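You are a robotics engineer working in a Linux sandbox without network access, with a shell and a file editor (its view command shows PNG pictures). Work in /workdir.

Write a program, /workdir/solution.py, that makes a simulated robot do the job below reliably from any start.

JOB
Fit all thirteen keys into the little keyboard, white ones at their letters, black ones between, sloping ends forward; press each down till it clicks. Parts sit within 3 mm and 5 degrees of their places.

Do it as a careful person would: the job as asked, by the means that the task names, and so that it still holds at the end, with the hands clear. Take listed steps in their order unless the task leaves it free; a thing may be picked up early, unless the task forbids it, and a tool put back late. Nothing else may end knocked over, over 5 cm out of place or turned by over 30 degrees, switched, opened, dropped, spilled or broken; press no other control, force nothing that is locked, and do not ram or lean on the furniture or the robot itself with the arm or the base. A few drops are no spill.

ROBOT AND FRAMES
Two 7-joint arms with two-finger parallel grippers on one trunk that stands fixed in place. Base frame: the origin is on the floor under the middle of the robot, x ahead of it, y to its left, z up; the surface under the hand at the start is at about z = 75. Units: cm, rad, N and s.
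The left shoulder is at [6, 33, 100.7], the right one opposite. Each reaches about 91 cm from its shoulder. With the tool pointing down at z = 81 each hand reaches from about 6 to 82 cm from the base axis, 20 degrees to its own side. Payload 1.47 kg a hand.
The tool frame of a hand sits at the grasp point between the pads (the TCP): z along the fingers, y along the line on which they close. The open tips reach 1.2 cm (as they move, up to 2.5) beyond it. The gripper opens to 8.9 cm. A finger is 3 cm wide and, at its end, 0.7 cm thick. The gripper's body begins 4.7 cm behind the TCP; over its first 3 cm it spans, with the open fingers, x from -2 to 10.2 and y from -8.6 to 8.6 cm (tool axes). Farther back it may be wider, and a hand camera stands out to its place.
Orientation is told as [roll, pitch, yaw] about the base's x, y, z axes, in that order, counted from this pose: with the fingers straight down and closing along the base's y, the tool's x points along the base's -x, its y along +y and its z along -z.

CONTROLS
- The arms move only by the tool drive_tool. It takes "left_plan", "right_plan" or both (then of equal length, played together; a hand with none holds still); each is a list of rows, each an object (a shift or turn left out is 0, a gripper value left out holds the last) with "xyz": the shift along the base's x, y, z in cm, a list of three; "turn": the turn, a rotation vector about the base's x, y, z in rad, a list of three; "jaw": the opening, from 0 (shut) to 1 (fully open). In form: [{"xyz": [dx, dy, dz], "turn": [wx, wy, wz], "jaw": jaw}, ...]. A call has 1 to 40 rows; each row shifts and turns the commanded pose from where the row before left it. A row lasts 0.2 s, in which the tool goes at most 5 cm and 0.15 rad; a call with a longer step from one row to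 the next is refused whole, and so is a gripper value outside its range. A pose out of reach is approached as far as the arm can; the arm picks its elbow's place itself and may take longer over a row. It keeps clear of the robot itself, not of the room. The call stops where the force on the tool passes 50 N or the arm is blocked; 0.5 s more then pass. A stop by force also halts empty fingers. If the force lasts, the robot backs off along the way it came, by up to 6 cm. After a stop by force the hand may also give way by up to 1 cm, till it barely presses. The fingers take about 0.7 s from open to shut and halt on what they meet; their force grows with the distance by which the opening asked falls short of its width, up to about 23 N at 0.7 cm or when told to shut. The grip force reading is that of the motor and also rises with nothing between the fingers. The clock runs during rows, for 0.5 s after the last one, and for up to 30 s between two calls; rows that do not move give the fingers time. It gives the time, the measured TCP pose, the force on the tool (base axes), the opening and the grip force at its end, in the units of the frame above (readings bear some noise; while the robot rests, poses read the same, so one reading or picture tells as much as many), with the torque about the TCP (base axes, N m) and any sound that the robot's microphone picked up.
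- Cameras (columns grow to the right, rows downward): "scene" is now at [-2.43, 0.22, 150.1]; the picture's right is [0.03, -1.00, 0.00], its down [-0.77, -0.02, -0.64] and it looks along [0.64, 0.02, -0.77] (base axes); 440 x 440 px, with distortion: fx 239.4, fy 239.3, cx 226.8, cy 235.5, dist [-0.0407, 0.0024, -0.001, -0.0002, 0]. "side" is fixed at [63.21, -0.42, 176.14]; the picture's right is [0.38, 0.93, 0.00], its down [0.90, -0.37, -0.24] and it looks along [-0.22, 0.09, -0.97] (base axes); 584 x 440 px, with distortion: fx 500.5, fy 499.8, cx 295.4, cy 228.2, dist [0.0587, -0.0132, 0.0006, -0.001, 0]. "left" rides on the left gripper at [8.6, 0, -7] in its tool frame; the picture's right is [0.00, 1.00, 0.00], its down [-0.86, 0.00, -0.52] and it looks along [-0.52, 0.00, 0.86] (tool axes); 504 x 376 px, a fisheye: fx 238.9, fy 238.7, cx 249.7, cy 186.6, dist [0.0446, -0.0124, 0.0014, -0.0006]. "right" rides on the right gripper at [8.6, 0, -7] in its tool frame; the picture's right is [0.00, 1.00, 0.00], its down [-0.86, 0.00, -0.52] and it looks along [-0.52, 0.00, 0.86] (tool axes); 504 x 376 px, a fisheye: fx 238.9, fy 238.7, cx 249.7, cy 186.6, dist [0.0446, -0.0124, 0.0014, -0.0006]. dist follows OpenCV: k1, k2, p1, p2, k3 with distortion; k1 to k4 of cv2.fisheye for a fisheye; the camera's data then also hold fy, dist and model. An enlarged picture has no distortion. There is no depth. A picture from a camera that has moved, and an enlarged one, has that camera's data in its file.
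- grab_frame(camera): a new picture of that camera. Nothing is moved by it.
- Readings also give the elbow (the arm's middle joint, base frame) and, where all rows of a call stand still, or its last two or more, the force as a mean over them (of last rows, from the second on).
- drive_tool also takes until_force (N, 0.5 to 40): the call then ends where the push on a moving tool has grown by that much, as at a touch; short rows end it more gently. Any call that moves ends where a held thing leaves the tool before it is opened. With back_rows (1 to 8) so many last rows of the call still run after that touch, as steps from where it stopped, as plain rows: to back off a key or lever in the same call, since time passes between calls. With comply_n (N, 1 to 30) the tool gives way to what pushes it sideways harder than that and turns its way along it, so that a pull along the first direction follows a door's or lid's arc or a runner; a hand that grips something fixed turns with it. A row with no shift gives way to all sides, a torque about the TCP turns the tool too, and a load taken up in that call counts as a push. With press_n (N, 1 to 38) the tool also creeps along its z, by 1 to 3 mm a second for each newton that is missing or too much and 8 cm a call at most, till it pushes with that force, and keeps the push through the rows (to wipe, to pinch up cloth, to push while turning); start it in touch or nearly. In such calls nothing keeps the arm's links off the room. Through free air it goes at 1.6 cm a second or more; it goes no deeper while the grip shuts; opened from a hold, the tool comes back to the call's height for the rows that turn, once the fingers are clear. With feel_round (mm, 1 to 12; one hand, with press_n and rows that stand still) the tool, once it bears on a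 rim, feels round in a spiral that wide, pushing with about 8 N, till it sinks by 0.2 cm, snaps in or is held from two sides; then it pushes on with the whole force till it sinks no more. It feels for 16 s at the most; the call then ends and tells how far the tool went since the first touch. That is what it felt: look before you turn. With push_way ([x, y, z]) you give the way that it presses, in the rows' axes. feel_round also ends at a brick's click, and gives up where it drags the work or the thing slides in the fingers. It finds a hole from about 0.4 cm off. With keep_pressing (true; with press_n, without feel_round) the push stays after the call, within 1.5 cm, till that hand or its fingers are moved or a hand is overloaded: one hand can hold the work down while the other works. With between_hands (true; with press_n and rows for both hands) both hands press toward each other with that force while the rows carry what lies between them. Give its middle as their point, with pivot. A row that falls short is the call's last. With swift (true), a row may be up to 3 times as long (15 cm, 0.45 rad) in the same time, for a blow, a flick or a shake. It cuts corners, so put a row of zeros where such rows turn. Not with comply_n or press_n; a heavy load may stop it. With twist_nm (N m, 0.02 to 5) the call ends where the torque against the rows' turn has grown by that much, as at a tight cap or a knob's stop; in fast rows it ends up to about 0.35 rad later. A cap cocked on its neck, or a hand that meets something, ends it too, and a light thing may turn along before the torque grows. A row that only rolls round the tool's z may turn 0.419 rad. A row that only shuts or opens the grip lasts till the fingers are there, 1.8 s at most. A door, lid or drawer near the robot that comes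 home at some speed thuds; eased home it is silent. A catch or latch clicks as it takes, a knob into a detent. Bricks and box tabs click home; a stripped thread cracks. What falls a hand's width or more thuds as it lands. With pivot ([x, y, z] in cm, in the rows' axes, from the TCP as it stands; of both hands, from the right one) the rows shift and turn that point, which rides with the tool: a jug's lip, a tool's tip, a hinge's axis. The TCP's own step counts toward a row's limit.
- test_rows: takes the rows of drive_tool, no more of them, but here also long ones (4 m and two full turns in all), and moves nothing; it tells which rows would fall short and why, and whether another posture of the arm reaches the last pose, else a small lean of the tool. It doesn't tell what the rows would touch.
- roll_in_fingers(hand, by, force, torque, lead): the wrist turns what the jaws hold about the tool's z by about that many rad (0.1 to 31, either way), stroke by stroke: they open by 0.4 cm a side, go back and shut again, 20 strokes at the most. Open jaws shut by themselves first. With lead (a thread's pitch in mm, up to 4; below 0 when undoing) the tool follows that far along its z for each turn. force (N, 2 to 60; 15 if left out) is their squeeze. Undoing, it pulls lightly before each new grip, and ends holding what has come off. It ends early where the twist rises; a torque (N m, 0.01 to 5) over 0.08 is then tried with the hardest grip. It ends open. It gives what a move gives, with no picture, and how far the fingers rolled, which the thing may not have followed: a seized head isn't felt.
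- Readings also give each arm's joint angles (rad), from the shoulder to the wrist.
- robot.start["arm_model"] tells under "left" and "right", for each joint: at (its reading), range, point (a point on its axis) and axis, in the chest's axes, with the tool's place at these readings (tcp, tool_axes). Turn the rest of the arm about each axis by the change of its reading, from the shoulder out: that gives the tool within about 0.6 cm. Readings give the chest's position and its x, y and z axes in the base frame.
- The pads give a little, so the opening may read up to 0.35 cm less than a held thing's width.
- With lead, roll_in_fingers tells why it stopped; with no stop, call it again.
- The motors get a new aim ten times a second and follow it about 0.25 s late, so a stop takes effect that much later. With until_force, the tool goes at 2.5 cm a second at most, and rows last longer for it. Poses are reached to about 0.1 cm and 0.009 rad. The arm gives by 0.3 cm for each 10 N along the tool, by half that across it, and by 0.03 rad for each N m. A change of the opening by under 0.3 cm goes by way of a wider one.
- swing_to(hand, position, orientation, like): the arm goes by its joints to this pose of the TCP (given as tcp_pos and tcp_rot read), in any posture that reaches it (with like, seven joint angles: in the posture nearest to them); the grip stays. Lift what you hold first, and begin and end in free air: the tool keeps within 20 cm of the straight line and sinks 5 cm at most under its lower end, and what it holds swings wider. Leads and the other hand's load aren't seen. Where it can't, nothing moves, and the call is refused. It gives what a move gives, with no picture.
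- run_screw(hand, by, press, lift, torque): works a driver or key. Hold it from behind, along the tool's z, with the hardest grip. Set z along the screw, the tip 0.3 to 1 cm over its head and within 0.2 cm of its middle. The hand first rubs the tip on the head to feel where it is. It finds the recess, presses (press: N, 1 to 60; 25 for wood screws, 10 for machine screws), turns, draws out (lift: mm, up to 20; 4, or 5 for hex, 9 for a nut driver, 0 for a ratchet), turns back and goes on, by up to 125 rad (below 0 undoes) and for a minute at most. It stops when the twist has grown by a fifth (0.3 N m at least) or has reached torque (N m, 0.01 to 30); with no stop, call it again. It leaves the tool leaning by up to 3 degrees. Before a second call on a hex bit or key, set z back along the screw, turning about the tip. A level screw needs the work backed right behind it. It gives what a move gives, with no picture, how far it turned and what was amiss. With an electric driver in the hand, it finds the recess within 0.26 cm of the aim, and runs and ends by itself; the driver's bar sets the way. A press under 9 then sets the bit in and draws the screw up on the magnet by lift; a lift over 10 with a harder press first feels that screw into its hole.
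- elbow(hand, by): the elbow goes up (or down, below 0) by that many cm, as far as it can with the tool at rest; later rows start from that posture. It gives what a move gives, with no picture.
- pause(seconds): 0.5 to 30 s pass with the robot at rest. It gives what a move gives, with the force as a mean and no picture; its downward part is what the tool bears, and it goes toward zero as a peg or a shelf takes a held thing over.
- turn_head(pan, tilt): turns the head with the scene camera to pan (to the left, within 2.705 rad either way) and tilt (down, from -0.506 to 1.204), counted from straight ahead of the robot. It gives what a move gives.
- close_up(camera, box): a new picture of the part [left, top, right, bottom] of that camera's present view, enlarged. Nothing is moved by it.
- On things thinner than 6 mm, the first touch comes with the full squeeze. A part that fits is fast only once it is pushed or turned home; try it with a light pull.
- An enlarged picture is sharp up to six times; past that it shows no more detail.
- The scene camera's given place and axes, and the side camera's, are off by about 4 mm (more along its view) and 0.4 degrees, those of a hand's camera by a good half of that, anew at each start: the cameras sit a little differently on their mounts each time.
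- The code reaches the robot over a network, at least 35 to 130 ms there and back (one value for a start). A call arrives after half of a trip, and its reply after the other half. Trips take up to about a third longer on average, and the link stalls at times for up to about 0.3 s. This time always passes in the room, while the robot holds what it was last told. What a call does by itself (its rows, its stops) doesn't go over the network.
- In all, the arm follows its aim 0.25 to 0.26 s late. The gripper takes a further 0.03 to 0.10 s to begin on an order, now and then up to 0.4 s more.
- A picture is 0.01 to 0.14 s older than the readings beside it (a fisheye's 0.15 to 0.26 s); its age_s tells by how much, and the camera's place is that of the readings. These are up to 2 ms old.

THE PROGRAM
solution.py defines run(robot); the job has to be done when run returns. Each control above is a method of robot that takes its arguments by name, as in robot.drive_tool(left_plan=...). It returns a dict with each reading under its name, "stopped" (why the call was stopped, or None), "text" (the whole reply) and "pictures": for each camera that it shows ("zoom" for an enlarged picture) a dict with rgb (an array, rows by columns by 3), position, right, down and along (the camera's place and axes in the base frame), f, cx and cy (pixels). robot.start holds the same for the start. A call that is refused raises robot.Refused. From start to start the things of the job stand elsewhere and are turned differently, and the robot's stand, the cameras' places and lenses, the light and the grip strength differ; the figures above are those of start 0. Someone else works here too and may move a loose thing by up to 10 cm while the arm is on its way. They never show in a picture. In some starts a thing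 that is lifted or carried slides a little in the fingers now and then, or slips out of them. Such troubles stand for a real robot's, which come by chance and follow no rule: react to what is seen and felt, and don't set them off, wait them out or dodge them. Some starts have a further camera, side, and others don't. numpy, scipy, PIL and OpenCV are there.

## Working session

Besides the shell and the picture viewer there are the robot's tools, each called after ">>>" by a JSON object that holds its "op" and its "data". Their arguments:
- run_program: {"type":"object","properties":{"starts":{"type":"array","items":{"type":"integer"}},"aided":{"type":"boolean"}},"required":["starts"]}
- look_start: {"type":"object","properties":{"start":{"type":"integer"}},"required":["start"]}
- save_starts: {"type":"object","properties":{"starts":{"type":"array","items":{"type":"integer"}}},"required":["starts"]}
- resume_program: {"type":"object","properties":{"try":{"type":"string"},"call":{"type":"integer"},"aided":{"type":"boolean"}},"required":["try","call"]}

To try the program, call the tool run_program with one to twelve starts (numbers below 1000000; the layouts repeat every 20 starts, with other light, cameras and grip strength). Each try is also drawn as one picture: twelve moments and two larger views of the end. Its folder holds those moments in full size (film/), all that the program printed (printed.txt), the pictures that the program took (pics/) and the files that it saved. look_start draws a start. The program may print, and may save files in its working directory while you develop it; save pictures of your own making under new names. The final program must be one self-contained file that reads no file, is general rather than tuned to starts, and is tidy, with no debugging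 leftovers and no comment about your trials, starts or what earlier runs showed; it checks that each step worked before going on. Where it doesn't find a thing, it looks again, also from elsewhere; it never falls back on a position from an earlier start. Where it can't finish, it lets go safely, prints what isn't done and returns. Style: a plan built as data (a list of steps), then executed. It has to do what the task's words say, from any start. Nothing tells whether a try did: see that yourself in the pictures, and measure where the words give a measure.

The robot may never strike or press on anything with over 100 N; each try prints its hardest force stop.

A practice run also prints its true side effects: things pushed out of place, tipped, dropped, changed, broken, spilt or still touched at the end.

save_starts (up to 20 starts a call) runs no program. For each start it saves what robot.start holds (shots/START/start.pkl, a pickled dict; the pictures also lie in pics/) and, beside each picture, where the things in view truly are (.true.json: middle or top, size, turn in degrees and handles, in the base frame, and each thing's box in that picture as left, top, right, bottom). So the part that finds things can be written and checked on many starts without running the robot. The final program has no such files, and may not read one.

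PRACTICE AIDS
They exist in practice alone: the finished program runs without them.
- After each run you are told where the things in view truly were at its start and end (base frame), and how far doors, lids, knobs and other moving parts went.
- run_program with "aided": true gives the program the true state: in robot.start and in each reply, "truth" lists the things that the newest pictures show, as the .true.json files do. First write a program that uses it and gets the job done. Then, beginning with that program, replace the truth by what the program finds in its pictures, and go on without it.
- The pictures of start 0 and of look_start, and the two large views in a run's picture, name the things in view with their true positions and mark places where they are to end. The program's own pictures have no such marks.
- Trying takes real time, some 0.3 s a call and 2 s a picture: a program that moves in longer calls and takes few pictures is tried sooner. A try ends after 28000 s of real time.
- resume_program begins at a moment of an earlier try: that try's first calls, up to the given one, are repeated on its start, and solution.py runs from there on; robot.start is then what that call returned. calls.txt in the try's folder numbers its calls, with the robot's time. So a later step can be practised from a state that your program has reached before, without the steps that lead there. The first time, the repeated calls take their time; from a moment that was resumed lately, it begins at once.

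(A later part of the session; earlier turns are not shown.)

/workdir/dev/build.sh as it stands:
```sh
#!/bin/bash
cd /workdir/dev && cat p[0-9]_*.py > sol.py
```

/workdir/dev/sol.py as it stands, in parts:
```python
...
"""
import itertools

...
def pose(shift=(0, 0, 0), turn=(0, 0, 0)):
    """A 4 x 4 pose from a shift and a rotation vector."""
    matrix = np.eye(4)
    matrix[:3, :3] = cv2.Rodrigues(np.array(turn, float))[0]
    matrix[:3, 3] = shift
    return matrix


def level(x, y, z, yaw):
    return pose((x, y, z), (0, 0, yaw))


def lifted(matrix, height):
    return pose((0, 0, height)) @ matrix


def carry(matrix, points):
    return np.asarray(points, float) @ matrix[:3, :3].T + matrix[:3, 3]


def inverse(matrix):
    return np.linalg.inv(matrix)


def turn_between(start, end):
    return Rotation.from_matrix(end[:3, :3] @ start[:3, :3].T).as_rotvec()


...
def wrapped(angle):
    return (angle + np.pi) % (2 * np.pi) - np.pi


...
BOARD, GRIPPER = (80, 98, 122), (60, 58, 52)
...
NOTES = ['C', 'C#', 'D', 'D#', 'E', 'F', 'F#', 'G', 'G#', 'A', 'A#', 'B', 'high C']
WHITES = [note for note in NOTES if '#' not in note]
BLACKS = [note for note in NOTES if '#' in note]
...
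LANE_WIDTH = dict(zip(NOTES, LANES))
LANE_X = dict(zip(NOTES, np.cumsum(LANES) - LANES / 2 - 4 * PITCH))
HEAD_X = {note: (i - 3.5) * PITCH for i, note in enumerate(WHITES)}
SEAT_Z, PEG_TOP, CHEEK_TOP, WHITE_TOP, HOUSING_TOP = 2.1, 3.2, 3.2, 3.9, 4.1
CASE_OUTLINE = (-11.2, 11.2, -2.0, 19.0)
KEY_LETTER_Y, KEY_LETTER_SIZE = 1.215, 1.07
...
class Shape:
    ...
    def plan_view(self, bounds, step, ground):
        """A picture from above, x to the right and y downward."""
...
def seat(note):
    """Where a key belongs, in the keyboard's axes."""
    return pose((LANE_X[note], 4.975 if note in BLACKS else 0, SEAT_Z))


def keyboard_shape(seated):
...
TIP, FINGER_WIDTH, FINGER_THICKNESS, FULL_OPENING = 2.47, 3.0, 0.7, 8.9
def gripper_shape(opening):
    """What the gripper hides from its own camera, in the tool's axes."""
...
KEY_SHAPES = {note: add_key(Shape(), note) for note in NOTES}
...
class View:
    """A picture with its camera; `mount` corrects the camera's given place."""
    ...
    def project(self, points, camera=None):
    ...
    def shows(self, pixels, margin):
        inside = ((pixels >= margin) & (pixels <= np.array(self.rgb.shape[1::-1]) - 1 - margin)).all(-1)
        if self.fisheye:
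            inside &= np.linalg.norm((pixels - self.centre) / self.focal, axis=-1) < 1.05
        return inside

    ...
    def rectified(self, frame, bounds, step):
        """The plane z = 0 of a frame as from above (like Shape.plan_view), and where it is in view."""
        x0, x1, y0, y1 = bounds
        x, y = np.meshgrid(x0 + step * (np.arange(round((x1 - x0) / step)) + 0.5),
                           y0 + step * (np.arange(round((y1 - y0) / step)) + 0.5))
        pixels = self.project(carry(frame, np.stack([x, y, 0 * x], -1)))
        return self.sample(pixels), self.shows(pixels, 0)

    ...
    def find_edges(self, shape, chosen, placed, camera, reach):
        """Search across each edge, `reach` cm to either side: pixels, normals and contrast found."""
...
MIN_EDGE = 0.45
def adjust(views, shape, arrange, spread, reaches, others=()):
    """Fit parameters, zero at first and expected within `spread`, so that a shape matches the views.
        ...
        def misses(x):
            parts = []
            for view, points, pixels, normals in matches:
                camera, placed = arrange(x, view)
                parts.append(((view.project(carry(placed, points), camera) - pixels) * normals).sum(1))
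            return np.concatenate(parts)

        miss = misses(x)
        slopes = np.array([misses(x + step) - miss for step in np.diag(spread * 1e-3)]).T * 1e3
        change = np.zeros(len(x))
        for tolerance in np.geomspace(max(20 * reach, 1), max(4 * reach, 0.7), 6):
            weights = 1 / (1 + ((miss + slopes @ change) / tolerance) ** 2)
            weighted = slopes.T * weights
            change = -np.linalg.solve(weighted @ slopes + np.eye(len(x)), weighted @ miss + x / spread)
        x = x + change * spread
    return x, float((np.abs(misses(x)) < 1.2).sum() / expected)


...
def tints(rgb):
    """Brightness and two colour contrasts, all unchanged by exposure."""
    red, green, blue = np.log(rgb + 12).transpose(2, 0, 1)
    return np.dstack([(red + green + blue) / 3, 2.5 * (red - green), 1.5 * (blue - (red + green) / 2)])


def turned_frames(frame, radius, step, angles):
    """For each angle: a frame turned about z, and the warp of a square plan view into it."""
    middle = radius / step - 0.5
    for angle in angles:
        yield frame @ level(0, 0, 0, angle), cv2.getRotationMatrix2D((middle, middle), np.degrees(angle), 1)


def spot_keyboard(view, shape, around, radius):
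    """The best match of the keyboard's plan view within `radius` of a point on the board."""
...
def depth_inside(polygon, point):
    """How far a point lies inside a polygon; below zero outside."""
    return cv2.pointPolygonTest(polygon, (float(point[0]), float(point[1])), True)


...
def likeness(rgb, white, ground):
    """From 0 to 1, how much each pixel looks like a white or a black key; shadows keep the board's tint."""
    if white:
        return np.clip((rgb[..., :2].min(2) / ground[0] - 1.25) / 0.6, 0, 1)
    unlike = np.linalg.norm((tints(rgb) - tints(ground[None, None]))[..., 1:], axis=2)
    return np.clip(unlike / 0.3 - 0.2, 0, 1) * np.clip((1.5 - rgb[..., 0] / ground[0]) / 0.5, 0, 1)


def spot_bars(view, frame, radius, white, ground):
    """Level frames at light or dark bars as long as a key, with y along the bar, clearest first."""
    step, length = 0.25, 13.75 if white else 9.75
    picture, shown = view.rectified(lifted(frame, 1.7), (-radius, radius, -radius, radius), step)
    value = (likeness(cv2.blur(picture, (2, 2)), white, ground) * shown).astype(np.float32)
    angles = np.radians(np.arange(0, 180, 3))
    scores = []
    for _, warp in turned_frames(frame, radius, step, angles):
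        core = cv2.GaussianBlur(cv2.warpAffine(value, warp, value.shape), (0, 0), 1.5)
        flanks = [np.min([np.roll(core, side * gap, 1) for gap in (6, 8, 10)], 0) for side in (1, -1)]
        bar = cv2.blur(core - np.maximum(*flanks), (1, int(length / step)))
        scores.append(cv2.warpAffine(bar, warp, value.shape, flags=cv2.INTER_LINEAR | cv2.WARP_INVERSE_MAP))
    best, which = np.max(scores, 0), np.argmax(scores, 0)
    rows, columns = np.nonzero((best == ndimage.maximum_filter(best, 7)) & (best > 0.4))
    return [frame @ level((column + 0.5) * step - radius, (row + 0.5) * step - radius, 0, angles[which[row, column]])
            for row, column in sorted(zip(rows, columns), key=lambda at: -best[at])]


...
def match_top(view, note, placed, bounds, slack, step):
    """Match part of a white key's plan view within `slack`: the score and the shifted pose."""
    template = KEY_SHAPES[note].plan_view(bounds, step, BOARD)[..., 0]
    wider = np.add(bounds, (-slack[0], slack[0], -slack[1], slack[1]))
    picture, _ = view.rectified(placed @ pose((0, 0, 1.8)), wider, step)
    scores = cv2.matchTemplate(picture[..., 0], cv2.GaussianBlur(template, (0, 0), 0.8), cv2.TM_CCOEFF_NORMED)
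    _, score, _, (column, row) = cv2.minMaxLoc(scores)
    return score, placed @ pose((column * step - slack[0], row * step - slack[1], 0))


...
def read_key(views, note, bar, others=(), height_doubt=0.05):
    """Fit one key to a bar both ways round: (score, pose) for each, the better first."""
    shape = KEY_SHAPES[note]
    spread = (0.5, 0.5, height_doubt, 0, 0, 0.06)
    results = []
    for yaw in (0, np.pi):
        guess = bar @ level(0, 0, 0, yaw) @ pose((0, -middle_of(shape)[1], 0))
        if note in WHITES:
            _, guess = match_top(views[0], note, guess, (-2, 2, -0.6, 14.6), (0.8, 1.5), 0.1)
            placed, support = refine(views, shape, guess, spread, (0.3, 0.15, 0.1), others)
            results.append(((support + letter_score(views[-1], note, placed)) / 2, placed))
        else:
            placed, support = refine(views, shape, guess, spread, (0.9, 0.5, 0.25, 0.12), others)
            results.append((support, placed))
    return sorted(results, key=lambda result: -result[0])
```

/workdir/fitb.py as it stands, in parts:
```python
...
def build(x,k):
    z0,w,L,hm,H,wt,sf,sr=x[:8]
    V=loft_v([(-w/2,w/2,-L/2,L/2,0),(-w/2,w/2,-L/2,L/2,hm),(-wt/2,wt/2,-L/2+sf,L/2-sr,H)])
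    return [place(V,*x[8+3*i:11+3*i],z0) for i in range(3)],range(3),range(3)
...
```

View /workdir/view/a.png

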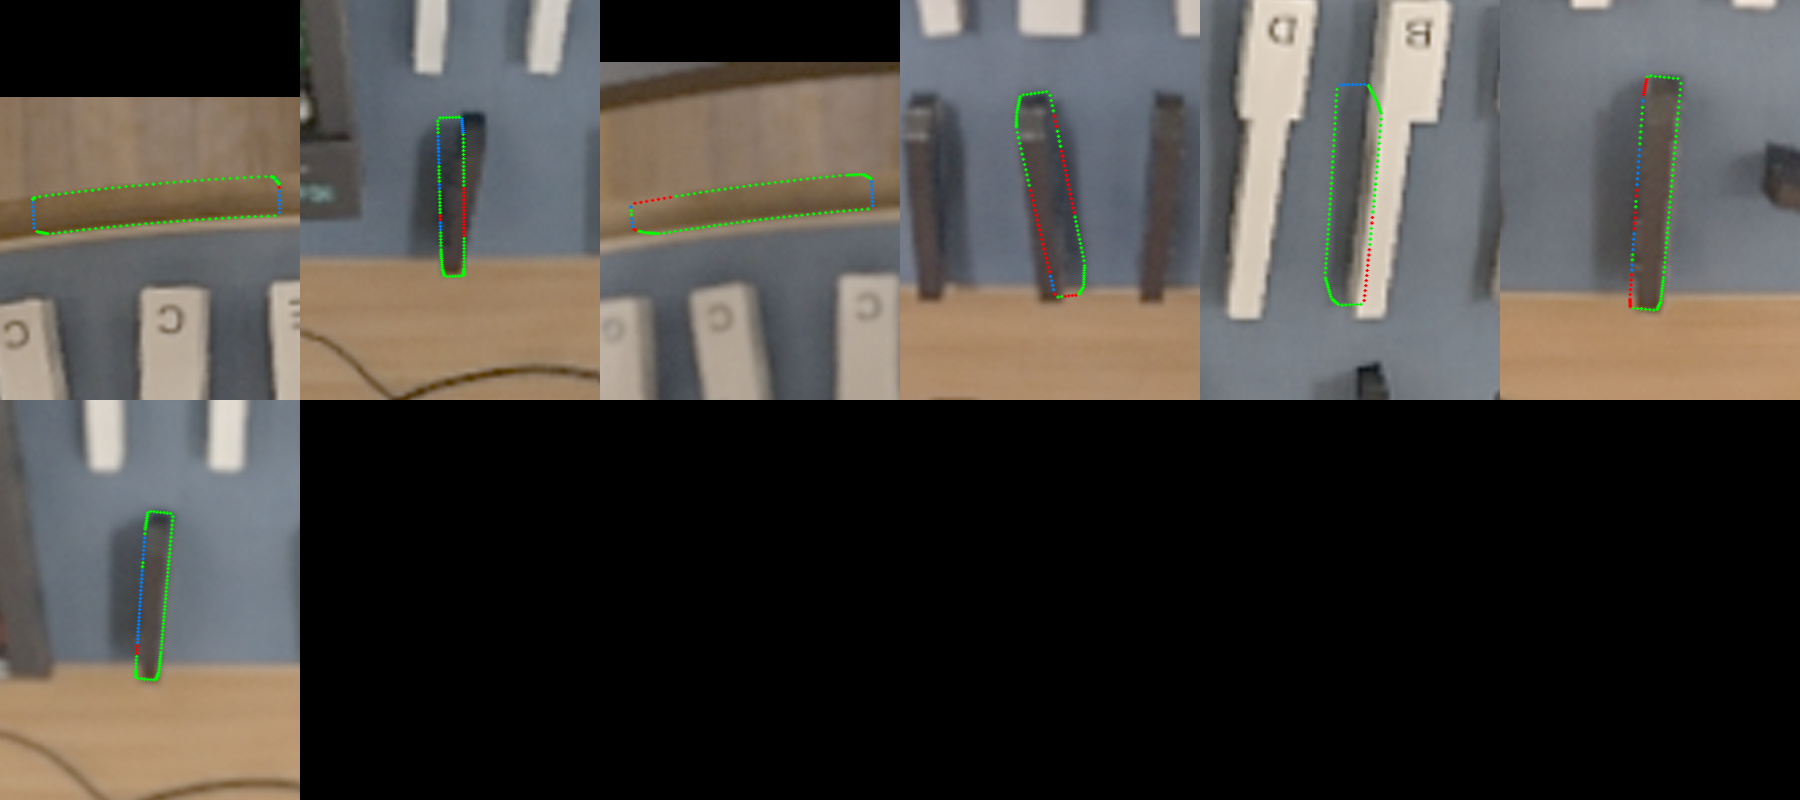

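```bash
cd /workdir/dev && cat > p3_spot.py <<'EOF'


def middle_of(shape):
    return (shape.corners.min(0) + shape.corners.max(0)) / 2


def footprint(shape, placed):
    return cv2.convexHull(carry(placed, shape.corners)[:, :2].astype(np.float32))


def rectangle(placed, x0, x1, y0, y1):
    return carry(placed, [(x0, y0, 0), (x1, y0, 0), (x1, y1, 0), (x0, y1, 0)])[:, :2].astype(np.float32)


def depth_inside(polygon, point):
    """How far a point lies inside a polygon; below zero outside."""
    return cv2.pointPolygonTest(polygon, (float(point[0]), float(point[1])), True)


def overlap(first, second):
    return cv2.intersectConvexConvex(first, second)[0]


def board_colour(view, frame, bounds):
    """The colour of the board close round a rectangle, or None where too little of it shows."""
    picture, shown = view.rectified(frame, np.add(bounds, (-4, 4, -4, 4)), 0.25)
    shown[16:-16, 16:-16] = False
    if shown.sum() < 100:
        return None
    blueness = tints(cv2.blur(picture, (3, 3)))[..., 2][shown]
    colours = picture[shown][blueness >= np.percentile(blueness, 60)]
    return np.median(colours[colours[:, 2] >= np.median(colours[:, 2])], axis=0)


def board_points(view, keyboard):
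    """Points of the board-coloured area on which the keyboard stands."""
    step, radius, ground = 0.5, 60, board_colour(view, keyboard, CASE_OUTLINE)
    if ground is None:
        return np.zeros((0, 2))
    frame = keyboard @ pose((0, np.mean(CASE_OUTLINE[2:]), 0))
    picture, shown = view.rectified(frame, (-radius, radius, -radius, radius), step)
    unlike = np.abs(tints(picture) - tints(ground[None, None]))
    alike = shown & (unlike[..., 0] < 0.6) & (np.hypot(unlike[..., 1], unlike[..., 2]) < 0.25)
    labels, _ = ndimage.label(ndimage.binary_opening(alike, np.ones((3, 3))))
    near = slice(int((radius - 16) / step), int((radius + 16) / step))
    rows, columns = np.nonzero((labels > 0) & np.isin(labels, labels[near, near]))
    return carry(frame, np.c_[(columns + 0.5) * step - radius, (rows + 0.5) * step - radius, 0 * rows])[:, :2]


def likeness(rgb, white, ground):
    """From 0 to 1, how much each pixel looks like a white or a black key; shadows keep the board's tint."""
    rgb = cv2.GaussianBlur(rgb, (0, 0), 0.8)
    if white:
        return np.clip((rgb[..., :2].min(2) / ground[0] - 1.25) / 0.6, 0, 1).astype(np.float32)
    tinted = np.linalg.norm((tints(rgb) - tints(ground[None, None]))[..., 1:], axis=2) / 0.3 - 0.3
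    dark = (0.55 - rgb[..., 2] / ground[2]) / 0.15
    light = (rgb[..., 0] / ground[0] - 1.0) / 0.5
    return (np.clip(np.maximum(tinted, dark), 0, 1) * np.clip(1 - light, 0, 1)).astype(np.float32)


def shadowless(view, ground):
    """A copy of a view in which black keys are dark and the board is light, in shadow too."""
    toned = copy.copy(view)
    toned.rgb = np.repeat(90 - 60 * likeness(view.rgb, False, ground)[..., None], 3, 2)
    return toned


def spot_bars(view, frame, radius, white, ground):
    """Level frames at light or dark bars as long as a key, with y along the bar, clearest first."""
    step, length = 0.25, 13.75 if white else 9.75
    picture, shown = view.rectified(lifted(frame, 1.7), (-radius, radius, -radius, radius), step)
    value = likeness(picture, white, ground) * shown
    angles = np.radians(np.arange(0, 180, 3))
    scores = []
    for _, warp in turned_frames(frame, radius, step, angles):
        core = cv2.GaussianBlur(cv2.warpAffine(value, warp, value.shape), (0, 0), 1.3)
        flanks = [np.min([np.roll(core, side * gap, 1) for gap in (6, 8, 10)], 0) for side in (1, -1)]
        bar = cv2.blur(core - np.maximum(*flanks), (1, int(length / step)))
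        scores.append(cv2.warpAffine(bar, warp, value.shape, flags=cv2.INTER_LINEAR | cv2.WARP_INVERSE_MAP))
    best, which = np.max(scores, 0), np.argmax(scores, 0)
    rows, columns = np.nonzero((best == ndimage.maximum_filter(best, 7)) & (best > 0.4))
    return [frame @ level((column + 0.5) * step - radius, (row + 0.5) * step - radius, 0, angles[which[row, column]])
            for row, column in sorted(zip(rows, columns), key=lambda at: -best[at])]


def match_top(view, note, placed, bounds, slack, step):
    """Match part of a white key's plan view within `slack`: the score and the shifted pose."""
    template = KEY_SHAPES[note].plan_view(bounds, step, BOARD)[..., 0]
    wider = np.add(bounds, (-slack[0], slack[0], -slack[1], slack[1]))
    picture, _ = view.rectified(placed @ pose((0, 0, 1.8)), wider, step)
    scores = cv2.matchTemplate(picture[..., 0], cv2.GaussianBlur(template, (0, 0), 0.8), cv2.TM_CCOEFF_NORMED)
    _, score, _, (column, row) = cv2.minMaxLoc(scores)
    return score, placed @ pose((column * step - slack[0], row * step - slack[1], 0))


def letter_score(view, note, placed):
    x = HEAD_X[note] - LANE_X[note]
    return match_top(view, note, placed, (x - 0.75, x + 0.75, KEY_LETTER_Y - 0.8, KEY_LETTER_Y + 0.8),
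                     (0.15, 0.15), 0.05)[0]


def end_support(views, shape, placed, others=()):
    """The support of the edges that run across a key, at the end where it is the weaker."""
    borne = [[], []]
    for view in views:
        chosen = view.outline(shape, placed, others, view.camera)
        chosen = chosen[np.abs(shape.edges[chosen, 1, 1]) < 0.5]
        if len(chosen):
            pixels, normals, contrast = view.find_edges(shape, chosen, placed, view.camera, 0.25)
            points = carry(placed, shape.edges[chosen, 0])
            scale = view.focal[0] / np.linalg.norm(points - view.camera[:3, 3], axis=1)
            miss = ((view.project(points) - pixels) * normals).sum(1) / np.maximum(0.1 * scale, 1.2)
            for good, y in zip((contrast > MIN_EDGE) * np.exp(-miss ** 2 / 2), shape.edges[chosen, 0, 1]):
                borne[int(y > middle_of(shape)[1])].append(good)
    return min(np.mean(end) if end else 0.0 for end in borne)


def read_key(views, note, bar, others=(), height_doubt=0.03):
    """Fit one key to a bar both ways round: (score, pose) for each, the better first."""
    shape = KEY_SHAPES[note]
    spread = (0.5, 0.5, height_doubt, 0, 0, 0.06)
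    results = []
    for yaw in (0, np.pi):
        guess = bar @ level(0, 0, 0, yaw) @ pose((0, -middle_of(shape)[1], 0))
        if note in WHITES:
            _, guess = match_top(views[-1], note, guess, (-2, 2, -0.6, 14.6), (1.0, 1.5), 0.1)
            placed, support = refine(views, shape, guess, spread, (0.3, 0.15, 0.1), others)
            results.append(((support + letter_score(views[-1], note, placed)) / 2, placed))
        else:
            placed, support = refine(views, shape, guess, spread, (0.9, 0.5, 0.25, 0.15), others)
            results.append(((support + end_support(views, shape, placed, others)) / 2, placed))
    return sorted(results, key=lambda result: -result[0])
EOF
sed -i 's/^import itertools/import copy\nimport itertools/' p1_model.py
python3 - <<'EOF'
s=open('p2_view.py').read()
s=s.replace("""    return x, float((np.abs(misses(x)) < 1.2).sum() / expected)""","""    allowed = np.concatenate([np.full(len(points), max(1.2, view.focal[0] / 250)) for view, points, _, _ in matches])
    return x, float((np.abs(misses(x)) < allowed).sum() / expected)""")
open('p2_view.py','w').write(s)
EOF
cat > p4_hand.py <<'EOF'


# ------------------------------------------------------------------------------------------ hands

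class Trouble(Exception):
    """A step did not work out."""


HANGING = np.diag([-1.0, 1.0, -1.0, 1.0])        # the tool at roll, pitch and yaw zero
MAX_REACH = 70.5                                 # from the shoulder, level, with the tool down
STILL = {'xyz': [0, 0, 0]}


def heading(tool):
    return np.arctan2(-tool[1, 0], -tool[0, 0])


class Hand:
    def __init__(self, robot, name):
        self.robot, self.name = robot, name
        self.side = 1 if name == 'left' else -1
        self.shoulder = np.array([6, 33 * self.side])
        self.read(robot.start)
        self.aim = self.tool                     # where the commands so far should have led
        self.first_view = View(robot.start['pictures'][name])
        self.camera = inverse(self.tool) @ self.first_view.given
        self.mount = np.eye(4)
        self.note = None                         # the key in the fingers
        self.hold = None                         # its pose in the tool's axes
        self.clicked = False

    def read(self, reply):
        turn = Rotation.from_euler('xyz', reply[self.name + '_tcp_rot']).as_rotvec()
        self.tool = pose(reply[self.name + '_tcp_pos'], turn) @ HANGING
        self.opening = reply[self.name + '_gripper_width']
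        self.force = np.array(reply[self.name + '_wrist_force'])
        self.joints = np.array(reply[self.name + '_joint angles'])

    def reach(self, tool):
        return np.linalg.norm(tool[:2, 3] - self.shoulder)

    def bearing(self, point):
        return np.arctan2(point[1] - self.shoulder[1], point[0] - self.shoulder[0])

    def spin_to(self, target):
        """The turn about the vertical that leads to a pose and keeps the last joint within its range."""
        def twist(tool):
            return self.side * (heading(tool) - self.bearing(tool[:2, 3]))

        now = self.joints[6] + 2.9 + wrapped(twist(self.aim) - self.joints[6] - 2.9)
        options = [wrapped(twist(target)) + turns for turns in (0, 2 * np.pi)]
        then = min((option for option in options if -0.3 <= option <= 6.05), key=lambda option: abs(option - now))
        return self.side * (then - now) + self.bearing(target[:2, 3]) - self.bearing(self.aim[:2, 3])

    def drive(self, rows, **options):
        """Play rows; tells whether they ran to their end."""
        for first in range(0, len(rows), 40):
            reply = self.robot.drive_tool(**{self.name + '_plan': rows[first:first + 40]}, **options)
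            self.read(reply)
            self.clicked |= any(line.startswith('heard') and ('snap' in line or 'click' in line)
                                for line in reply['text'].splitlines())
            if reply['stopped']:
                return False
        return True

    def move(self, target, step=4.0, opening=None, spin=None, **options):
        """Go straight to a pose, by at most `step` cm a row; tells whether the tool got there."""
        shift = target[:3, 3] - self.aim[:3, 3]
        if spin is None:
            spin = wrapped(heading(target) - heading(self.aim))
        tilt = turn_between(self.aim, level(0, 0, 0, -spin) @ target)
        count = max(np.linalg.norm(shift) / step, (abs(spin) + np.linalg.norm(tilt)) / 0.14, 1)
        eased = count > 2 and step > 1
        paces = np.r_[0.5, np.ones(int(count)), 0.5, 0.2] if eased else np.ones(int(np.ceil(count)))
        shares = np.r_[0, np.cumsum(paces)] / paces.sum()
        poses = [level(0, 0, 0, spin * share) @ pose(turn=tilt * share) for share in shares]
        rows = [{'xyz': (shift * share).tolist(), 'turn': turn_between(before, after).tolist()}
                for share, before, after in zip(np.diff(shares), poses, poses[1:])]
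        if opening is not None:
            rows[0]['jaw'] = opening / FULL_OPENING
        finished = self.drive(rows + [STILL], **options)
        miss, twist = self.tool[:3, 3] - target[:3, 3], turn_between(target, self.tool)
        arrived = finished and np.linalg.norm(miss) < 0.5 and np.linalg.norm(twist) < 0.04
        self.aim = self.tool
        if arrived:
            self.aim = pose(turn=0.4 * twist) @ target
            self.aim[:3, 3] = target[:3, 3] + 0.4 * miss
        if self.note and self.opening < 0.6:
            self.note = None
            raise Trouble('the key slipped out of the fingers')
        return arrived

    def settle(self, target, tolerance=0.07):
        """Go to a pose nearby and correct what the readings show to be left."""
        for _ in range(3):
            self.move(target, 1.0)
            if (np.abs(self.tool[:3, 3] - target[:3, 3]) < (tolerance, tolerance, 0.12)).all() \
                    and abs(turn_between(self.tool, target)[2]) < 0.007:
                break

    def set_fingers(self, opening):
        self.drive([{'jaw': opening / FULL_OPENING}, STILL])

    def look(self, points=None):
        """A picture from the hand's camera, enlarged on the given points if there are any."""
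        if points is None:
            picture = self.robot.grab_frame(camera=self.name)['pictures'][self.name]
        else:
            pixels = self.first_view.project(points, self.tool @ self.camera @ self.mount)
            size = np.array(self.first_view.rgb.shape[1::-1])
            low = np.clip(pixels.min(0) - 16, 0, size - 60)
            high = np.clip(pixels.max(0) + 16, low + 60, size)
            box = [int(value) for value in (*low, *high)]
            picture = self.robot.close_up(camera=self.name, box=box)['pictures']['zoom']
        return View(picture, self.mount, [(gripper_shape(self.opening), self.tool)])

    def viewpoint(self, point, distance, yaw, roll=0.0, pitch=0.0):
        """The tool's pose from which the camera sees a point in the middle of its free field."""
        tool = level(0, 0, 0, yaw) @ pose(turn=(roll, pitch, 0)) @ HANGING
        sight = self.camera[:3, 3] + distance * np.array([-np.sin(0.22), 0, np.cos(0.22)])
        return pose(point - tool[:3, :3] @ sight) @ tool
EOF
cat > p5_job.py <<'EOF'


# -------------------------------------------------------------------------------------------- job

SURFACE = 75.5                                   # the rough height of the work surface
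CARRY_Z = 5.7                                    # above the board: clear of all keys and the keyboard
ALONG_KEY = level(0, 0, 0, np.pi / 2) @ HANGING  # the tool in a key's axes, camera over its front
PEG_FIELD = [(x, y, 2.5) for x in (-9.3, 9.3) for y in (-1.6, 13.4)]


def key_size(note):
    """The width where the key is gripped, and its height."""
    return (1.24, 2.9) if note in BLACKS else (LANE_WIDTH[note] - 0.1, 1.8)


def bar_of(note, placed):
    return placed @ pose((0, middle_of(KEY_SHAPES[note])[1], 0))


class Job:
    def __init__(self, robot):
        self.robot = robot
        self.hands = {name: Hand(robot, name) for name in ('left', 'right')}
        self.keyboard = None                     # its pose
        self.board = None                        # its outline
        self.seated = set()
        self.body = keyboard_shape(self.seated)
        self.loose = {}                          # the poses of the keys that lie about, by note
        self.stale = True                        # whether those need a new survey

    # ---- getting about

    @property
    def floor(self):
        return SURFACE if self.keyboard is None else self.keyboard[2, 3]

    def park(self, hand):
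        spot = np.array([33, 45 * hand.side, self.floor + 22])
        if np.linalg.norm(hand.tool[:3, 3] - spot) > 5:
            self.rise(hand)
            target = level(*spot, hand.bearing(spot) + 0.6 * hand.side) @ HANGING
            hand.move(target, 4.8, spin=hand.spin_to(target))

    def rise(self, hand):
        """Lift the fingers, and what they hold, clear of everything on the board."""
        lowest = carry(hand.tool, [(0, 0, TIP + 0.8)])[0, 2]
        if hand.note:
            lowest = carry(hand.tool @ hand.hold, KEY_SHAPES[hand.note].corners)[:, 2].min()
        if lowest < self.floor + CARRY_Z - 0.9:
            hand.move(lifted(hand.aim, self.floor + CARRY_Z - lowest), 1.5)

    def travel(self, hand, target, opening=None):
        """Make room, then go to a pose above the board; tells whether the hand got there."""
        for other in self.hands.values():
            if other is not hand and np.linalg.norm(other.tool[:2, 3] - target[:2, 3]) < 38:
                self.park(other)
        self.rise(hand)
        return hand.move(target, 3.0 if hand.note else 4.8, opening, hand.spin_to(target))

    def nearest_hand(self, point):
        return min(self.hands.values(), key=lambda hand: hand.reach(pose(point)))

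    def overview(self, point, distance=32):
        hand = self.nearest_hand(point)
        self.travel(hand, hand.viewpoint(point, distance, 0.0, pitch=0.14), 0.0)
        return hand.look()

    # ---- the keyboard

    def locate_keyboard(self):
        """Find the keyboard in the first pictures, else from further viewpoints, and then the board."""
        stations = [np.array([x, y, self.floor]) for x in (48, 62, 34) for y in (-12, 12)]
        first = []
        if self.keyboard is None:
            first = [View(self.robot.start['pictures'][name]) for name in ('scene', 'left', 'right')]
            around, radius = np.array([50, 0, SURFACE]), 32
        else:
            around, radius = carry(self.keyboard, (0, 8.5, 0)), 14
            stations.insert(0, around)
        for view in itertools.chain(first, map(self.overview, stations)):
            score, guess = spot_keyboard(view, self.body, around, radius)
            if score > 0.45 and self.confirm_keyboard(guess):
                break
        else:
            raise Trouble('the keyboard was not found')
        if self.board is None:
            points = [board_points(view, self.keyboard) for view in first + [view]]
            outline = rectangle(self.keyboard, *CASE_OUTLINE)
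            self.board = cv2.convexHull(np.vstack([outline, *points]).astype(np.float32))

    def keyboard_view(self, hand, keyboard, twist, roll):
        centre = carry(keyboard, (0, 6, 2))
        self.travel(hand, hand.viewpoint(centre, 20, hand.bearing(centre) + twist * hand.side, roll), 0.0)
        return hand.look(carry(keyboard, PEG_FIELD))

    def confirm_keyboard(self, guess):
        """Measure the keyboard from close by."""
        view = self.keyboard_view(self.nearest_hand(guess[:3, 3]), guess, 0.5, 0.0)
        _, guess = spot_keyboard(view, self.body, carry(guess, (0, 8.5, 0)), 3)
        doubt = 1.0 if self.keyboard is None else 0.0
        placed, support = refine([view], self.body, guess, (1, 1, doubt, 0, 0, 0.05), (0.6, 0.4, 0.2, 0.1))
        if support > 0.55:
            self.keyboard = placed
        return support > 0.55

    def calibrate(self, name):
        """Work out from three views of the keyboard how a camera truly sits on its hand."""
        hand = self.hands[name]
        views = [self.keyboard_view(hand, self.keyboard, twist, roll)
                 for twist, roll in ((1.9, 0.0), (0.5, 0.4 * hand.side), (0.5, -0.4 * hand.side))]

        def arrange(x, view):
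            return view.given @ pose(x[:3], x[3:6]), self.keyboard @ level(*x[6:])

        spread = [0.5] * 3 + [0.01] * 3 + [1, 1, 1, 0.02]
        x, support = adjust(views, self.body, arrange, spread, (0.7, 0.5, 0.3, 0.15, 0.1))
        if support < 0.6:
            self.locate_keyboard()
            raise Trouble('the views of the keyboard do not agree')
        hand.mount, self.keyboard = pose(x[:3], x[3:6]), self.keyboard @ level(*x[6:])

    # ---- the loose keys

    def scenery(self, without=None):
        return [(self.body, self.keyboard)] + [(KEY_SHAPES[note], placed) for note, placed in self.loose.items()
                                               if note != without]

    def sight_keys(self, view, centre, notes, margin, found):
        """Add to `found` the keys in a view, each as a dict of note: (score, pose)."""
        ground = board_colour(view, self.keyboard, CASE_OUTLINE)
        if ground is None:
            return
        for white, seen in ((True, view), (False, shadowless(view, ground))):
            kinds = [note for note in notes if (note in WHITES) == white]
            for bar in spot_bars(view, pose(centre), 28, white, ground) if kinds else ():
                taken = [footprint(KEY_SHAPES[note], fits[note][1])
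                         for fits in found for note in [max(fits, key=lambda note: fits[note][0])]]
                taken.append(footprint(self.body, self.keyboard))
                if depth_inside(self.board, bar[:2, 3]) < -margin \
                        or any(depth_inside(polygon, bar[:2, 3]) > -0.5 for polygon in taken):
                    continue
                if white:
                    fits = {note: read_key([seen], note, bar)[0] for note in kinds}
                else:
                    fits = dict.fromkeys(kinds, read_key([seen], kinds[0], bar)[0])
                if max(score for score, _ in fits.values()) > (0.75 if white else 0.6):
                    found.append(fits)

    def survey(self):
        """Find and name all the keys that are not yet in the keyboard."""
        notes = [note for note in NOTES if note not in self.seated]
        low, high = self.board.min(0)[0], self.board.max(0)[0]
        rounds = [(0, [(0.5, 0.25), (0.5, 0.75)]), (3, [(0.7, 0.85), (0.7, 0.5), (0.7, 0.15)]),
                  (12, [(0.2, 0.1), (0.2, 0.5), (0.2, 0.9)])]
        found = []
        for margin, stations in rounds:
            for station in stations:
                centre = np.r_[low + (high - low) * station, self.floor]
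                self.sight_keys(self.overview(centre), centre, notes, margin, found)
            if len(found) >= len(notes):
                break
        merits = np.array([[self.merit(note, *fits[note]) if note in fits else 0 for note in notes] for fits in found])
        pairs = zip(*linear_sum_assignment(merits.reshape(-1, len(notes)), maximize=True))
        self.loose = {notes[j]: found[i][notes[j]][1] for i, j in pairs if merits[i, j] > 0.5}
        self.stale = False

    def merit(self, note, score, placed):
        """A key's score; black keys are all alike, so the way to their seat settles which goes where."""
        way = np.linalg.norm(placed[:2, 3] - (self.keyboard @ seat(note))[:2, 3])
        return score - 2e-5 * way ** 2 * (note in BLACKS)

    def grip_depth(self, note):
        """How far the fingertips reach down a key: little where one will stand over a seated neighbour."""
        if note in BLACKS:
            return 1.35
        index = NOTES.index(note)
        beside = set(NOTES[max(index - 1, 0):index + 2]) & self.seated
        return 0.62 if beside else 1.15

    def grasp(self, note, along=None):
        """The tool's pose in a key's axes."""
        if along is None:
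            along = 4.5 if note in BLACKS else 8.3
        return pose((0, along, key_size(note)[1] - self.grip_depth(note) + TIP)) @ ALONG_KEY

    def above(self, tool):
        return lifted(tool, self.floor + CARRY_Z + TIP + 0.3 - tool[2, 3])

    def choose_hand(self, note):
        """The hand that reaches both the key and its seat, else the one that best reaches the key."""
        def strain(hand, *places):
            return max(hand.reach(placed @ self.grasp(note)) for placed in places)

        places = (self.loose[note], self.keyboard @ seat(note))
        able = [hand for hand in self.hands.values() if strain(hand, *places) <= MAX_REACH]
        return min(able or self.hands.values(), key=lambda hand: strain(hand, places[0]))

    def inspect(self, hand, note):
        """Look at a loose key from just above, till it is sure which it is and where its front lies."""
        views, width = [], key_size(note)[0]
        for _ in range(4):
            placed = self.loose[note]
            if not self.travel(hand, self.above(placed @ self.grasp(note)), width + 2.2):
                raise Trouble('the hand did not get above the key')
            bar = bar_of(note, placed)
            view = hand.look(carry(bar @ pose((0, -8.5 if note in WHITES else -6, 0)), [
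                (x, y, z) for x in (-2.5, 2.5) for y in (0, 17 if note in WHITES else 12) for z in (0, 2)]))
            if note in WHITES:
                fits = {other: read_key([view], other, bar, self.scenery(note))[0]
                        for other in self.loose if other in WHITES}
                seen = max(fits, key=lambda other: fits[other][0])
                (score, placed), sure = fits[seen], True
            else:
                views.append(shadowless(view, board_colour(view, bar, (-1, 1, -5, 5))))
                (score, placed), (rival, _) = read_key(views, note, bar, self.scenery(note))
                seen, sure = note, score - rival > 0.15
            if score < 0.65:
                raise Trouble('the key is not where it was')
            self.loose[note] = self.loose[seen]
            self.loose[seen] = placed
            facing = abs(wrapped(heading(placed @ ALONG_KEY) - heading(hand.tool))) < 0.2
            if seen != note:
                return False
            if sure and facing:
                return True
            if facing:
                self.loose[note] = bar_of(note, placed) @ level(0, 0, 0, np.pi) @ inverse(bar_of(note, np.eye(4)))
        raise Trouble('the front of the key could not be told')

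    def room_to_grip(self, note):
        """Where along the key, and how far opened, the fingers come down clear of other things."""
        placed, width = self.loose[note], key_size(note)[0]
        obstacles = [(footprint(shape, at), 0.9 * (shape is self.body)) for shape, at in self.scenery(note)]
        for play, along in itertools.product((0.6, 0.3), (4.5, 3.5, 5.5) if note in BLACKS else (8.3, 9.5, 10.7)):
            half = width / 2 + play + FINGER_THICKNESS + 0.1
            if not any(overlap(rectangle(placed, -half - more, half + more, along - 1.7, along + 1.7), polygon)
                       for polygon, more in obstacles):
                return along, width + 2 * play
        raise Trouble('there is no room for the fingers beside the key')

    def pick(self, hand, note):
        along, opening = self.room_to_grip(note)
        placed, (width, height) = self.loose[note], key_size(note)
        target = placed @ self.grasp(note, along)
        hand.move(lifted(target, 3.6 - height + self.grip_depth(note)), 1.0, opening)
        if not hand.move(target, 0.4, until_force=6):
            raise Trouble('the fingers met something on the way down')
        if abs(hand.tool[2, 3] - target[2, 3]) > 0.08:
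            hand.move(target, 0.4)
        hand.set_fingers(0)
        if abs(hand.opening - width) > 0.35:
            hand.set_fingers(opening)
            raise Trouble('the fingers did not close on the key')
        _, along, height = carry(inverse(placed), hand.tool[:3, 3])
        hand.note, hand.hold = note, inverse(pose((0, along, height)) @ ALONG_KEY)
        del self.loose[note]

    def free_spot(self, note, hands):
        """The nearest pose on the board with room round it, where the given hands reach the key."""
        low, high = self.board.min(0)[0], self.board.max(0)[0]
        obstacles = [footprint(shape, placed) for shape, placed in self.scenery(note)]
        length = 2 * middle_of(KEY_SHAPES[note])[1]
        spots = [level(x, y, self.floor, yaw) @ pose((0, -length / 2, 0)) for yaw in np.arange(4) * np.pi / 2
                 for x in np.arange(low[0], high[0], 1.5) for y in np.arange(low[1], high[1], 1.5)]
        now = hands[0].tool
        spots.sort(key=lambda spot: np.linalg.norm((spot @ self.grasp(note) - now)[:2, 3])
                   + 5 * abs(wrapped(heading(spot @ ALONG_KEY) - heading(now))))
        for spot in spots:
            if all(hand.reach(spot @ self.grasp(note)) < MAX_REACH - 2 for hand in hands) \
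                    and min(depth_inside(self.board, corner) for corner in rectangle(spot, -1, 1, 0, length)) > 1 \
                    and not any(overlap(rectangle(spot, -3, 3, -1, length + 1), polygon) for polygon in obstacles):
                return spot
        return None

    def set_down(self, hand, also_for=None):
        """Stand the held key on a free part of the board."""
        note = hand.note
        spot = self.free_spot(note, [hand, also_for or hand]) if also_for else None
        if spot is None:
            spot = self.free_spot(note, [hand])
        if spot is None:
            raise Trouble('there is no free place on the board')
        target = spot @ inverse(hand.hold)
        self.travel(hand, lifted(target, CARRY_Z))
        hand.move(lifted(target, 1.5), 1.5, until_force=3)
        hand.move(lifted(target, -0.4), 0.2, until_force=2.5)
        self.loose[note] = spot
        self.let_go(hand, 0.5)

    def let_go(self, hand, play):
        note, hand.note = hand.note, None
        hand.set_fingers(key_size(note)[0] + 2 * play)

    # ---- fitting

    def measure_both(self, hand):
        """Measure the held key and the keyboard in the same pictures; tells whether the keyboard is there."""
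        note, shape = hand.note, KEY_SHAPES[hand.note]
        key = hand.tool @ hand.hold
        views = [hand.look(), hand.look(carry(key, shape.corners + 1.2 * np.sign(shape.corners - middle_of(shape))))]
        keyboard, support = refine(views, self.body, self.keyboard, (0.5, 0.5, 0.03, 0, 0, 0.03),
                                   (0.5, 0.25, 0.12, 0.08), [(shape, key)])
        if support < 0.55:
            return False
        self.keyboard = keyboard
        spread = (0.05, 0.4, 0.2, 0.04, 0.005, 0.008) if note in WHITES else (0.03, 0.2, 0.03, 0.005, 0.003, 0.004)
        key, support = refine(views, shape, key, spread, (0.5, 0.25, 0.12, 0.08), [(self.body, keyboard)])
        if support > 0.5:
            hand.hold = inverse(hand.tool) @ key
        return True

    def over_seat(self, hand, height, shift=(0, 0)):
        """The tool's pose that holds the key's base at a height over its seat."""
        return self.keyboard @ pose((*shift, height - SEAT_Z)) @ seat(hand.note) @ inverse(hand.hold)

    def key_height(self, hand):
        return carry(inverse(self.keyboard) @ hand.tool @ hand.hold, KEY_SHAPES[hand.note].corners)[:, 2].min()

    def insert(self, hand):
        """Lower the held key onto its pegs; where it meets an edge, measure again and try a little aside."""
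        note = hand.note
        white = note in WHITES
        if not self.travel(hand, self.over_seat(hand, CARRY_Z, (0, 0 if white else -1.2))):
            raise Trouble('the hand did not get above the seat')
        goal = 2.75 if white else 2.62
        for shift in ((0, 0), (0, 0), (0.08, 0.05), (-0.08, 0.05), (0, -0.1), (0, 0.15), (0.15, 0), (-0.15, 0)):
            if not self.measure_both(hand):
                raise Trouble('the keyboard is not where it was')
            if white:
                index = WHITES.index(note)
                left, right = (bool(self.seated & set(side)) for side in (WHITES[:index][-1:], WHITES[index + 1:][:1]))
                clear = (shift[0] + 0.2 * (left - right), shift[1] - 0.1)
                hand.move(self.over_seat(hand, HOUSING_TOP + 0.4, clear), 1.0)
                passed = hand.move(self.over_seat(hand, PEG_TOP + 0.3, clear), 0.25, until_force=3.5)
                if passed:
                    hand.settle(self.over_seat(hand, PEG_TOP + 0.2, shift))
            else:
                hand.move(self.over_seat(hand, HOUSING_TOP + 0.6, shift), 1.0)
                hand.settle(self.over_seat(hand, HOUSING_TOP + 0.15, shift))
                passed = True
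            for _ in range(3 * passed):
                before = self.key_height(hand)
                hand.move(self.over_seat(hand, goal, shift), 0.15, until_force=4)
                if self.key_height(hand) < goal + 0.17:
                    return
                if self.key_height(hand) > before - 0.1:
                    break
            hand.move(self.over_seat(hand, HOUSING_TOP + 0.7, shift), 0.5)
        raise Trouble('the key does not go onto its pegs')

    def press(self, hand, note):
        """Press a key that stands on its pegs down with the shut fingertips, till it clicks."""
        top = key_size(note)[1]
        middle, span = (4.525, 2.5) if note in BLACKS else (7.4, 3.0)
        for along, force in ((0, 12), (0, 18), (span, 15), (-span, 15), (0, 22)):
            touch = self.keyboard @ seat(note) @ pose((0, middle + along, top + TIP)) @ ALONG_KEY
            hand.move(lifted(hand.aim, touch[2, 3] + 1.6 - hand.aim[2, 3]), 1.0)
            hand.move(lifted(touch, 1.5), 1.0, 0.0)
            hand.move(lifted(touch, -2.2), 0.25, until_force=force)
            if hand.clicked and abs(hand.tool[2, 3] - touch[2, 3]) < 0.5:
                return True
        return False

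    def fit(self, note):
        """Take one key from where it lies to its seat."""
        for _ in range(6):
            if self.stale or note not in self.loose:
                self.survey()
            if note not in self.loose:
                raise Trouble('the key was not found')
            hand = self.choose_hand(note)
            if not self.inspect(hand, note):
                continue
            self.pick(hand, note)
            if hand.reach(self.over_seat(hand, CARRY_Z)) <= MAX_REACH:
                break
            self.set_down(hand, next(other for other in self.hands.values() if other is not hand))
        else:
            raise Trouble('no hand gets the key to its seat')
        hand.clicked = False
        self.insert(hand)
        self.let_go(hand, 0.3)
        if not self.press(hand, note):
            raise Trouble('the key did not click')
        self.seated.add(note)
        self.body = keyboard_shape(self.seated)

    def recover(self):
        """After trouble: put down what is held and look afresh."""
        self.stale = True
        for hand in self.hands.values():
            if hand.note:
                self.set_down(hand)
        if self.keyboard is not None:
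            self.locate_keyboard()

    def withdraw(self):
        for hand in self.hands.values():
            self.park(hand)


PLAN = [(Job.locate_keyboard,), (Job.calibrate, 'right'), (Job.calibrate, 'left'), (Job.survey,),
        *[(Job.fit, note) for note in WHITES + BLACKS], (Job.withdraw,)]
ATTEMPTS = 3


def run(robot):
    job = Job(robot)
    for action, *arguments in PLAN:
        for attempt in range(ATTEMPTS):
            try:
                if attempt:
                    job.recover()
                action(job, *arguments)
                break
            except Trouble as trouble:
                print(action.__name__, *arguments, '-', trouble)
        else:
            break
    missing = [note for note in NOTES if note not in job.seated]
    print('Not done: ' + ', '.join(missing) if missing else 'All thirteen keys are in and have clicked.')
EOF
cat > devhook.py <<'EOF'


# ---- development hooks (not part of the final program)
import pickle as _pk, time as _tm, sys as _sys, traceback as _tb
np.set_printoptions(precision=2, suppress=True, linewidth=200)
_LOG = open('log.txt', 'w'); _S = {'job': None, 'n': 0, 't': 0, 'calls': 0}
def _log(*a): print(f"[{_S['calls']:3d} {_S['t']:5.1f}]", *a, file=_LOG, flush=True)
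def _p6(T): return np.r_[T[:3, 3], 100 * Rotation.from_matrix(T[:3, :3]).as_rotvec()]
def _caller(k=2):
    names = []; f = _sys._getframe(k)
    while f and len(names) < 3:
        if not f.f_code.co_name.startswith(('_', '<')): names.append(f.f_code.co_name)
        f = f.f_back
    return '<'.join(names)
class _Rec:
    def __init__(s, r): s._r = r; s.start = r.start; s.Refused = r.Refused
    def __getattr__(s, name):
        def _call(**kw):
            rep = getattr(s._r, name)(**kw); _S['calls'] += 1
            if 'time' in rep: _S['t'] = rep['time']
            if name in ('grab_frame', 'close_up'):
                j = _S['job']; _S['n'] += 1; h = j.hands.get(kw['camera'])
                st = dict(pic=list(rep['pictures'].values())[0], where=_caller(), keyboard=j.keyboard, seated=set(j.seated), loose=dict(j.loose), board=j.board, hand=kw['camera'])
                if h: st.update(tool=h.tool, opening=h.opening, mount=h.mount, note=h.note, hold=h.hold)
                _pk.dump(st, open(f"v{_S['n']:03d}.pkl", 'wb')); _log('  pic', _S['n'], kw.get('box', ''), st['where'])
            elif name == 'test_rows': _log('  test', rep['text'][:200])
            else:
                for h in ('left', 'right'):
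                    if h + '_plan' in kw or kw.get('hand') == h:
                        ex = [l[:90] for l in rep['text'].split('\n') if l and not l.startswith(('time', 'left_', 'right_', 'chest', 'head ', 'left joints allow', 'right joints allow'))]
                        _log(' ', h[0], _caller(3), len(kw.get(h + '_plan', [])), rep[h + '_tcp_pos'], rep[h + '_tcp_rot'], 'F', rep[h + '_wrist_force'], 'T', rep[h + '_wrist_torque'], 'w', rep[h + '_gripper_width'], 'q7', rep[h + '_joint angles'][6], 'el', round(rep[h + '_elbow'][2]), *ex)
            return rep
        return _call
_refine, _read_key, _init, _run = refine, read_key, Job.__init__, run
def refine(views, shape, guess, *a, **k):
    T, s = _refine(views, shape, guess, *a, **k); c = _caller()
    if not c.startswith(('read_key', 'sight', 'tumb')): _log('  fit', c, 'body' if len(shape.planes) > 3 else 'key', round(s, 2), _p6(inverse(guess) @ T))
    return T, s
def read_key(views, note, *a, **k):
    r = _read_key(views, note, *a, **k); c = _caller()
    if c.startswith('inspect') and r[0][0] > 0.6: _log('  read', note, [round(x[0], 2) for x in r], _p6(r[0][1])[[0, 1, 2, 5]])
    return r
def _init2(s, robot): _init(s, robot); _S['job'] = s
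Job.__init__ = _init2
def _wrap(action):
    def _w(job, *a):
        _log('STEP', action.__name__, *a)
        try: action(job, *a)
        except Trouble as e: _log('TROUBLE', e); raise
        if action.__name__ == 'calibrate': _log('mount', _p6(job.hands[a[0]].mount), 'kb', carry(job.keyboard, (0, 8.5, 0)))
        if action.__name__ == 'survey': _log({n: _p6(bar_of(n, T))[[0, 1, 5]].round(1).tolist() for n, T in job.loose.items()})
    _w.__name__ = action.__name__
    return _w
PLAN = [(_wrap(a), *r) for a, *r in PLAN]
def run(robot):
    t = _tm.time()
    try: _run(_Rec(robot))
    except Exception: _tb.print_exc(file=_sys.stdout)
    print('robot time', _S['t'], 'calls', _S['calls'], 'pics', _S['n'], 'real', round(_tm.time() - t), 'cpu', round(_tm.process_time()))
EOF
cat > mk.sh <<'EOF'
#!/bin/bash
cd /workdir/dev && ./build.sh && python3 -c "import sol" && cat sol.py devhook.py > ../solution.py && echo built $(wc -l < sol.py)
EOF
chmod +x mk.sh && ./mk.sh && python3 -m pyflakes sol.py 2>/dev/null
```

```text
built 1083
```

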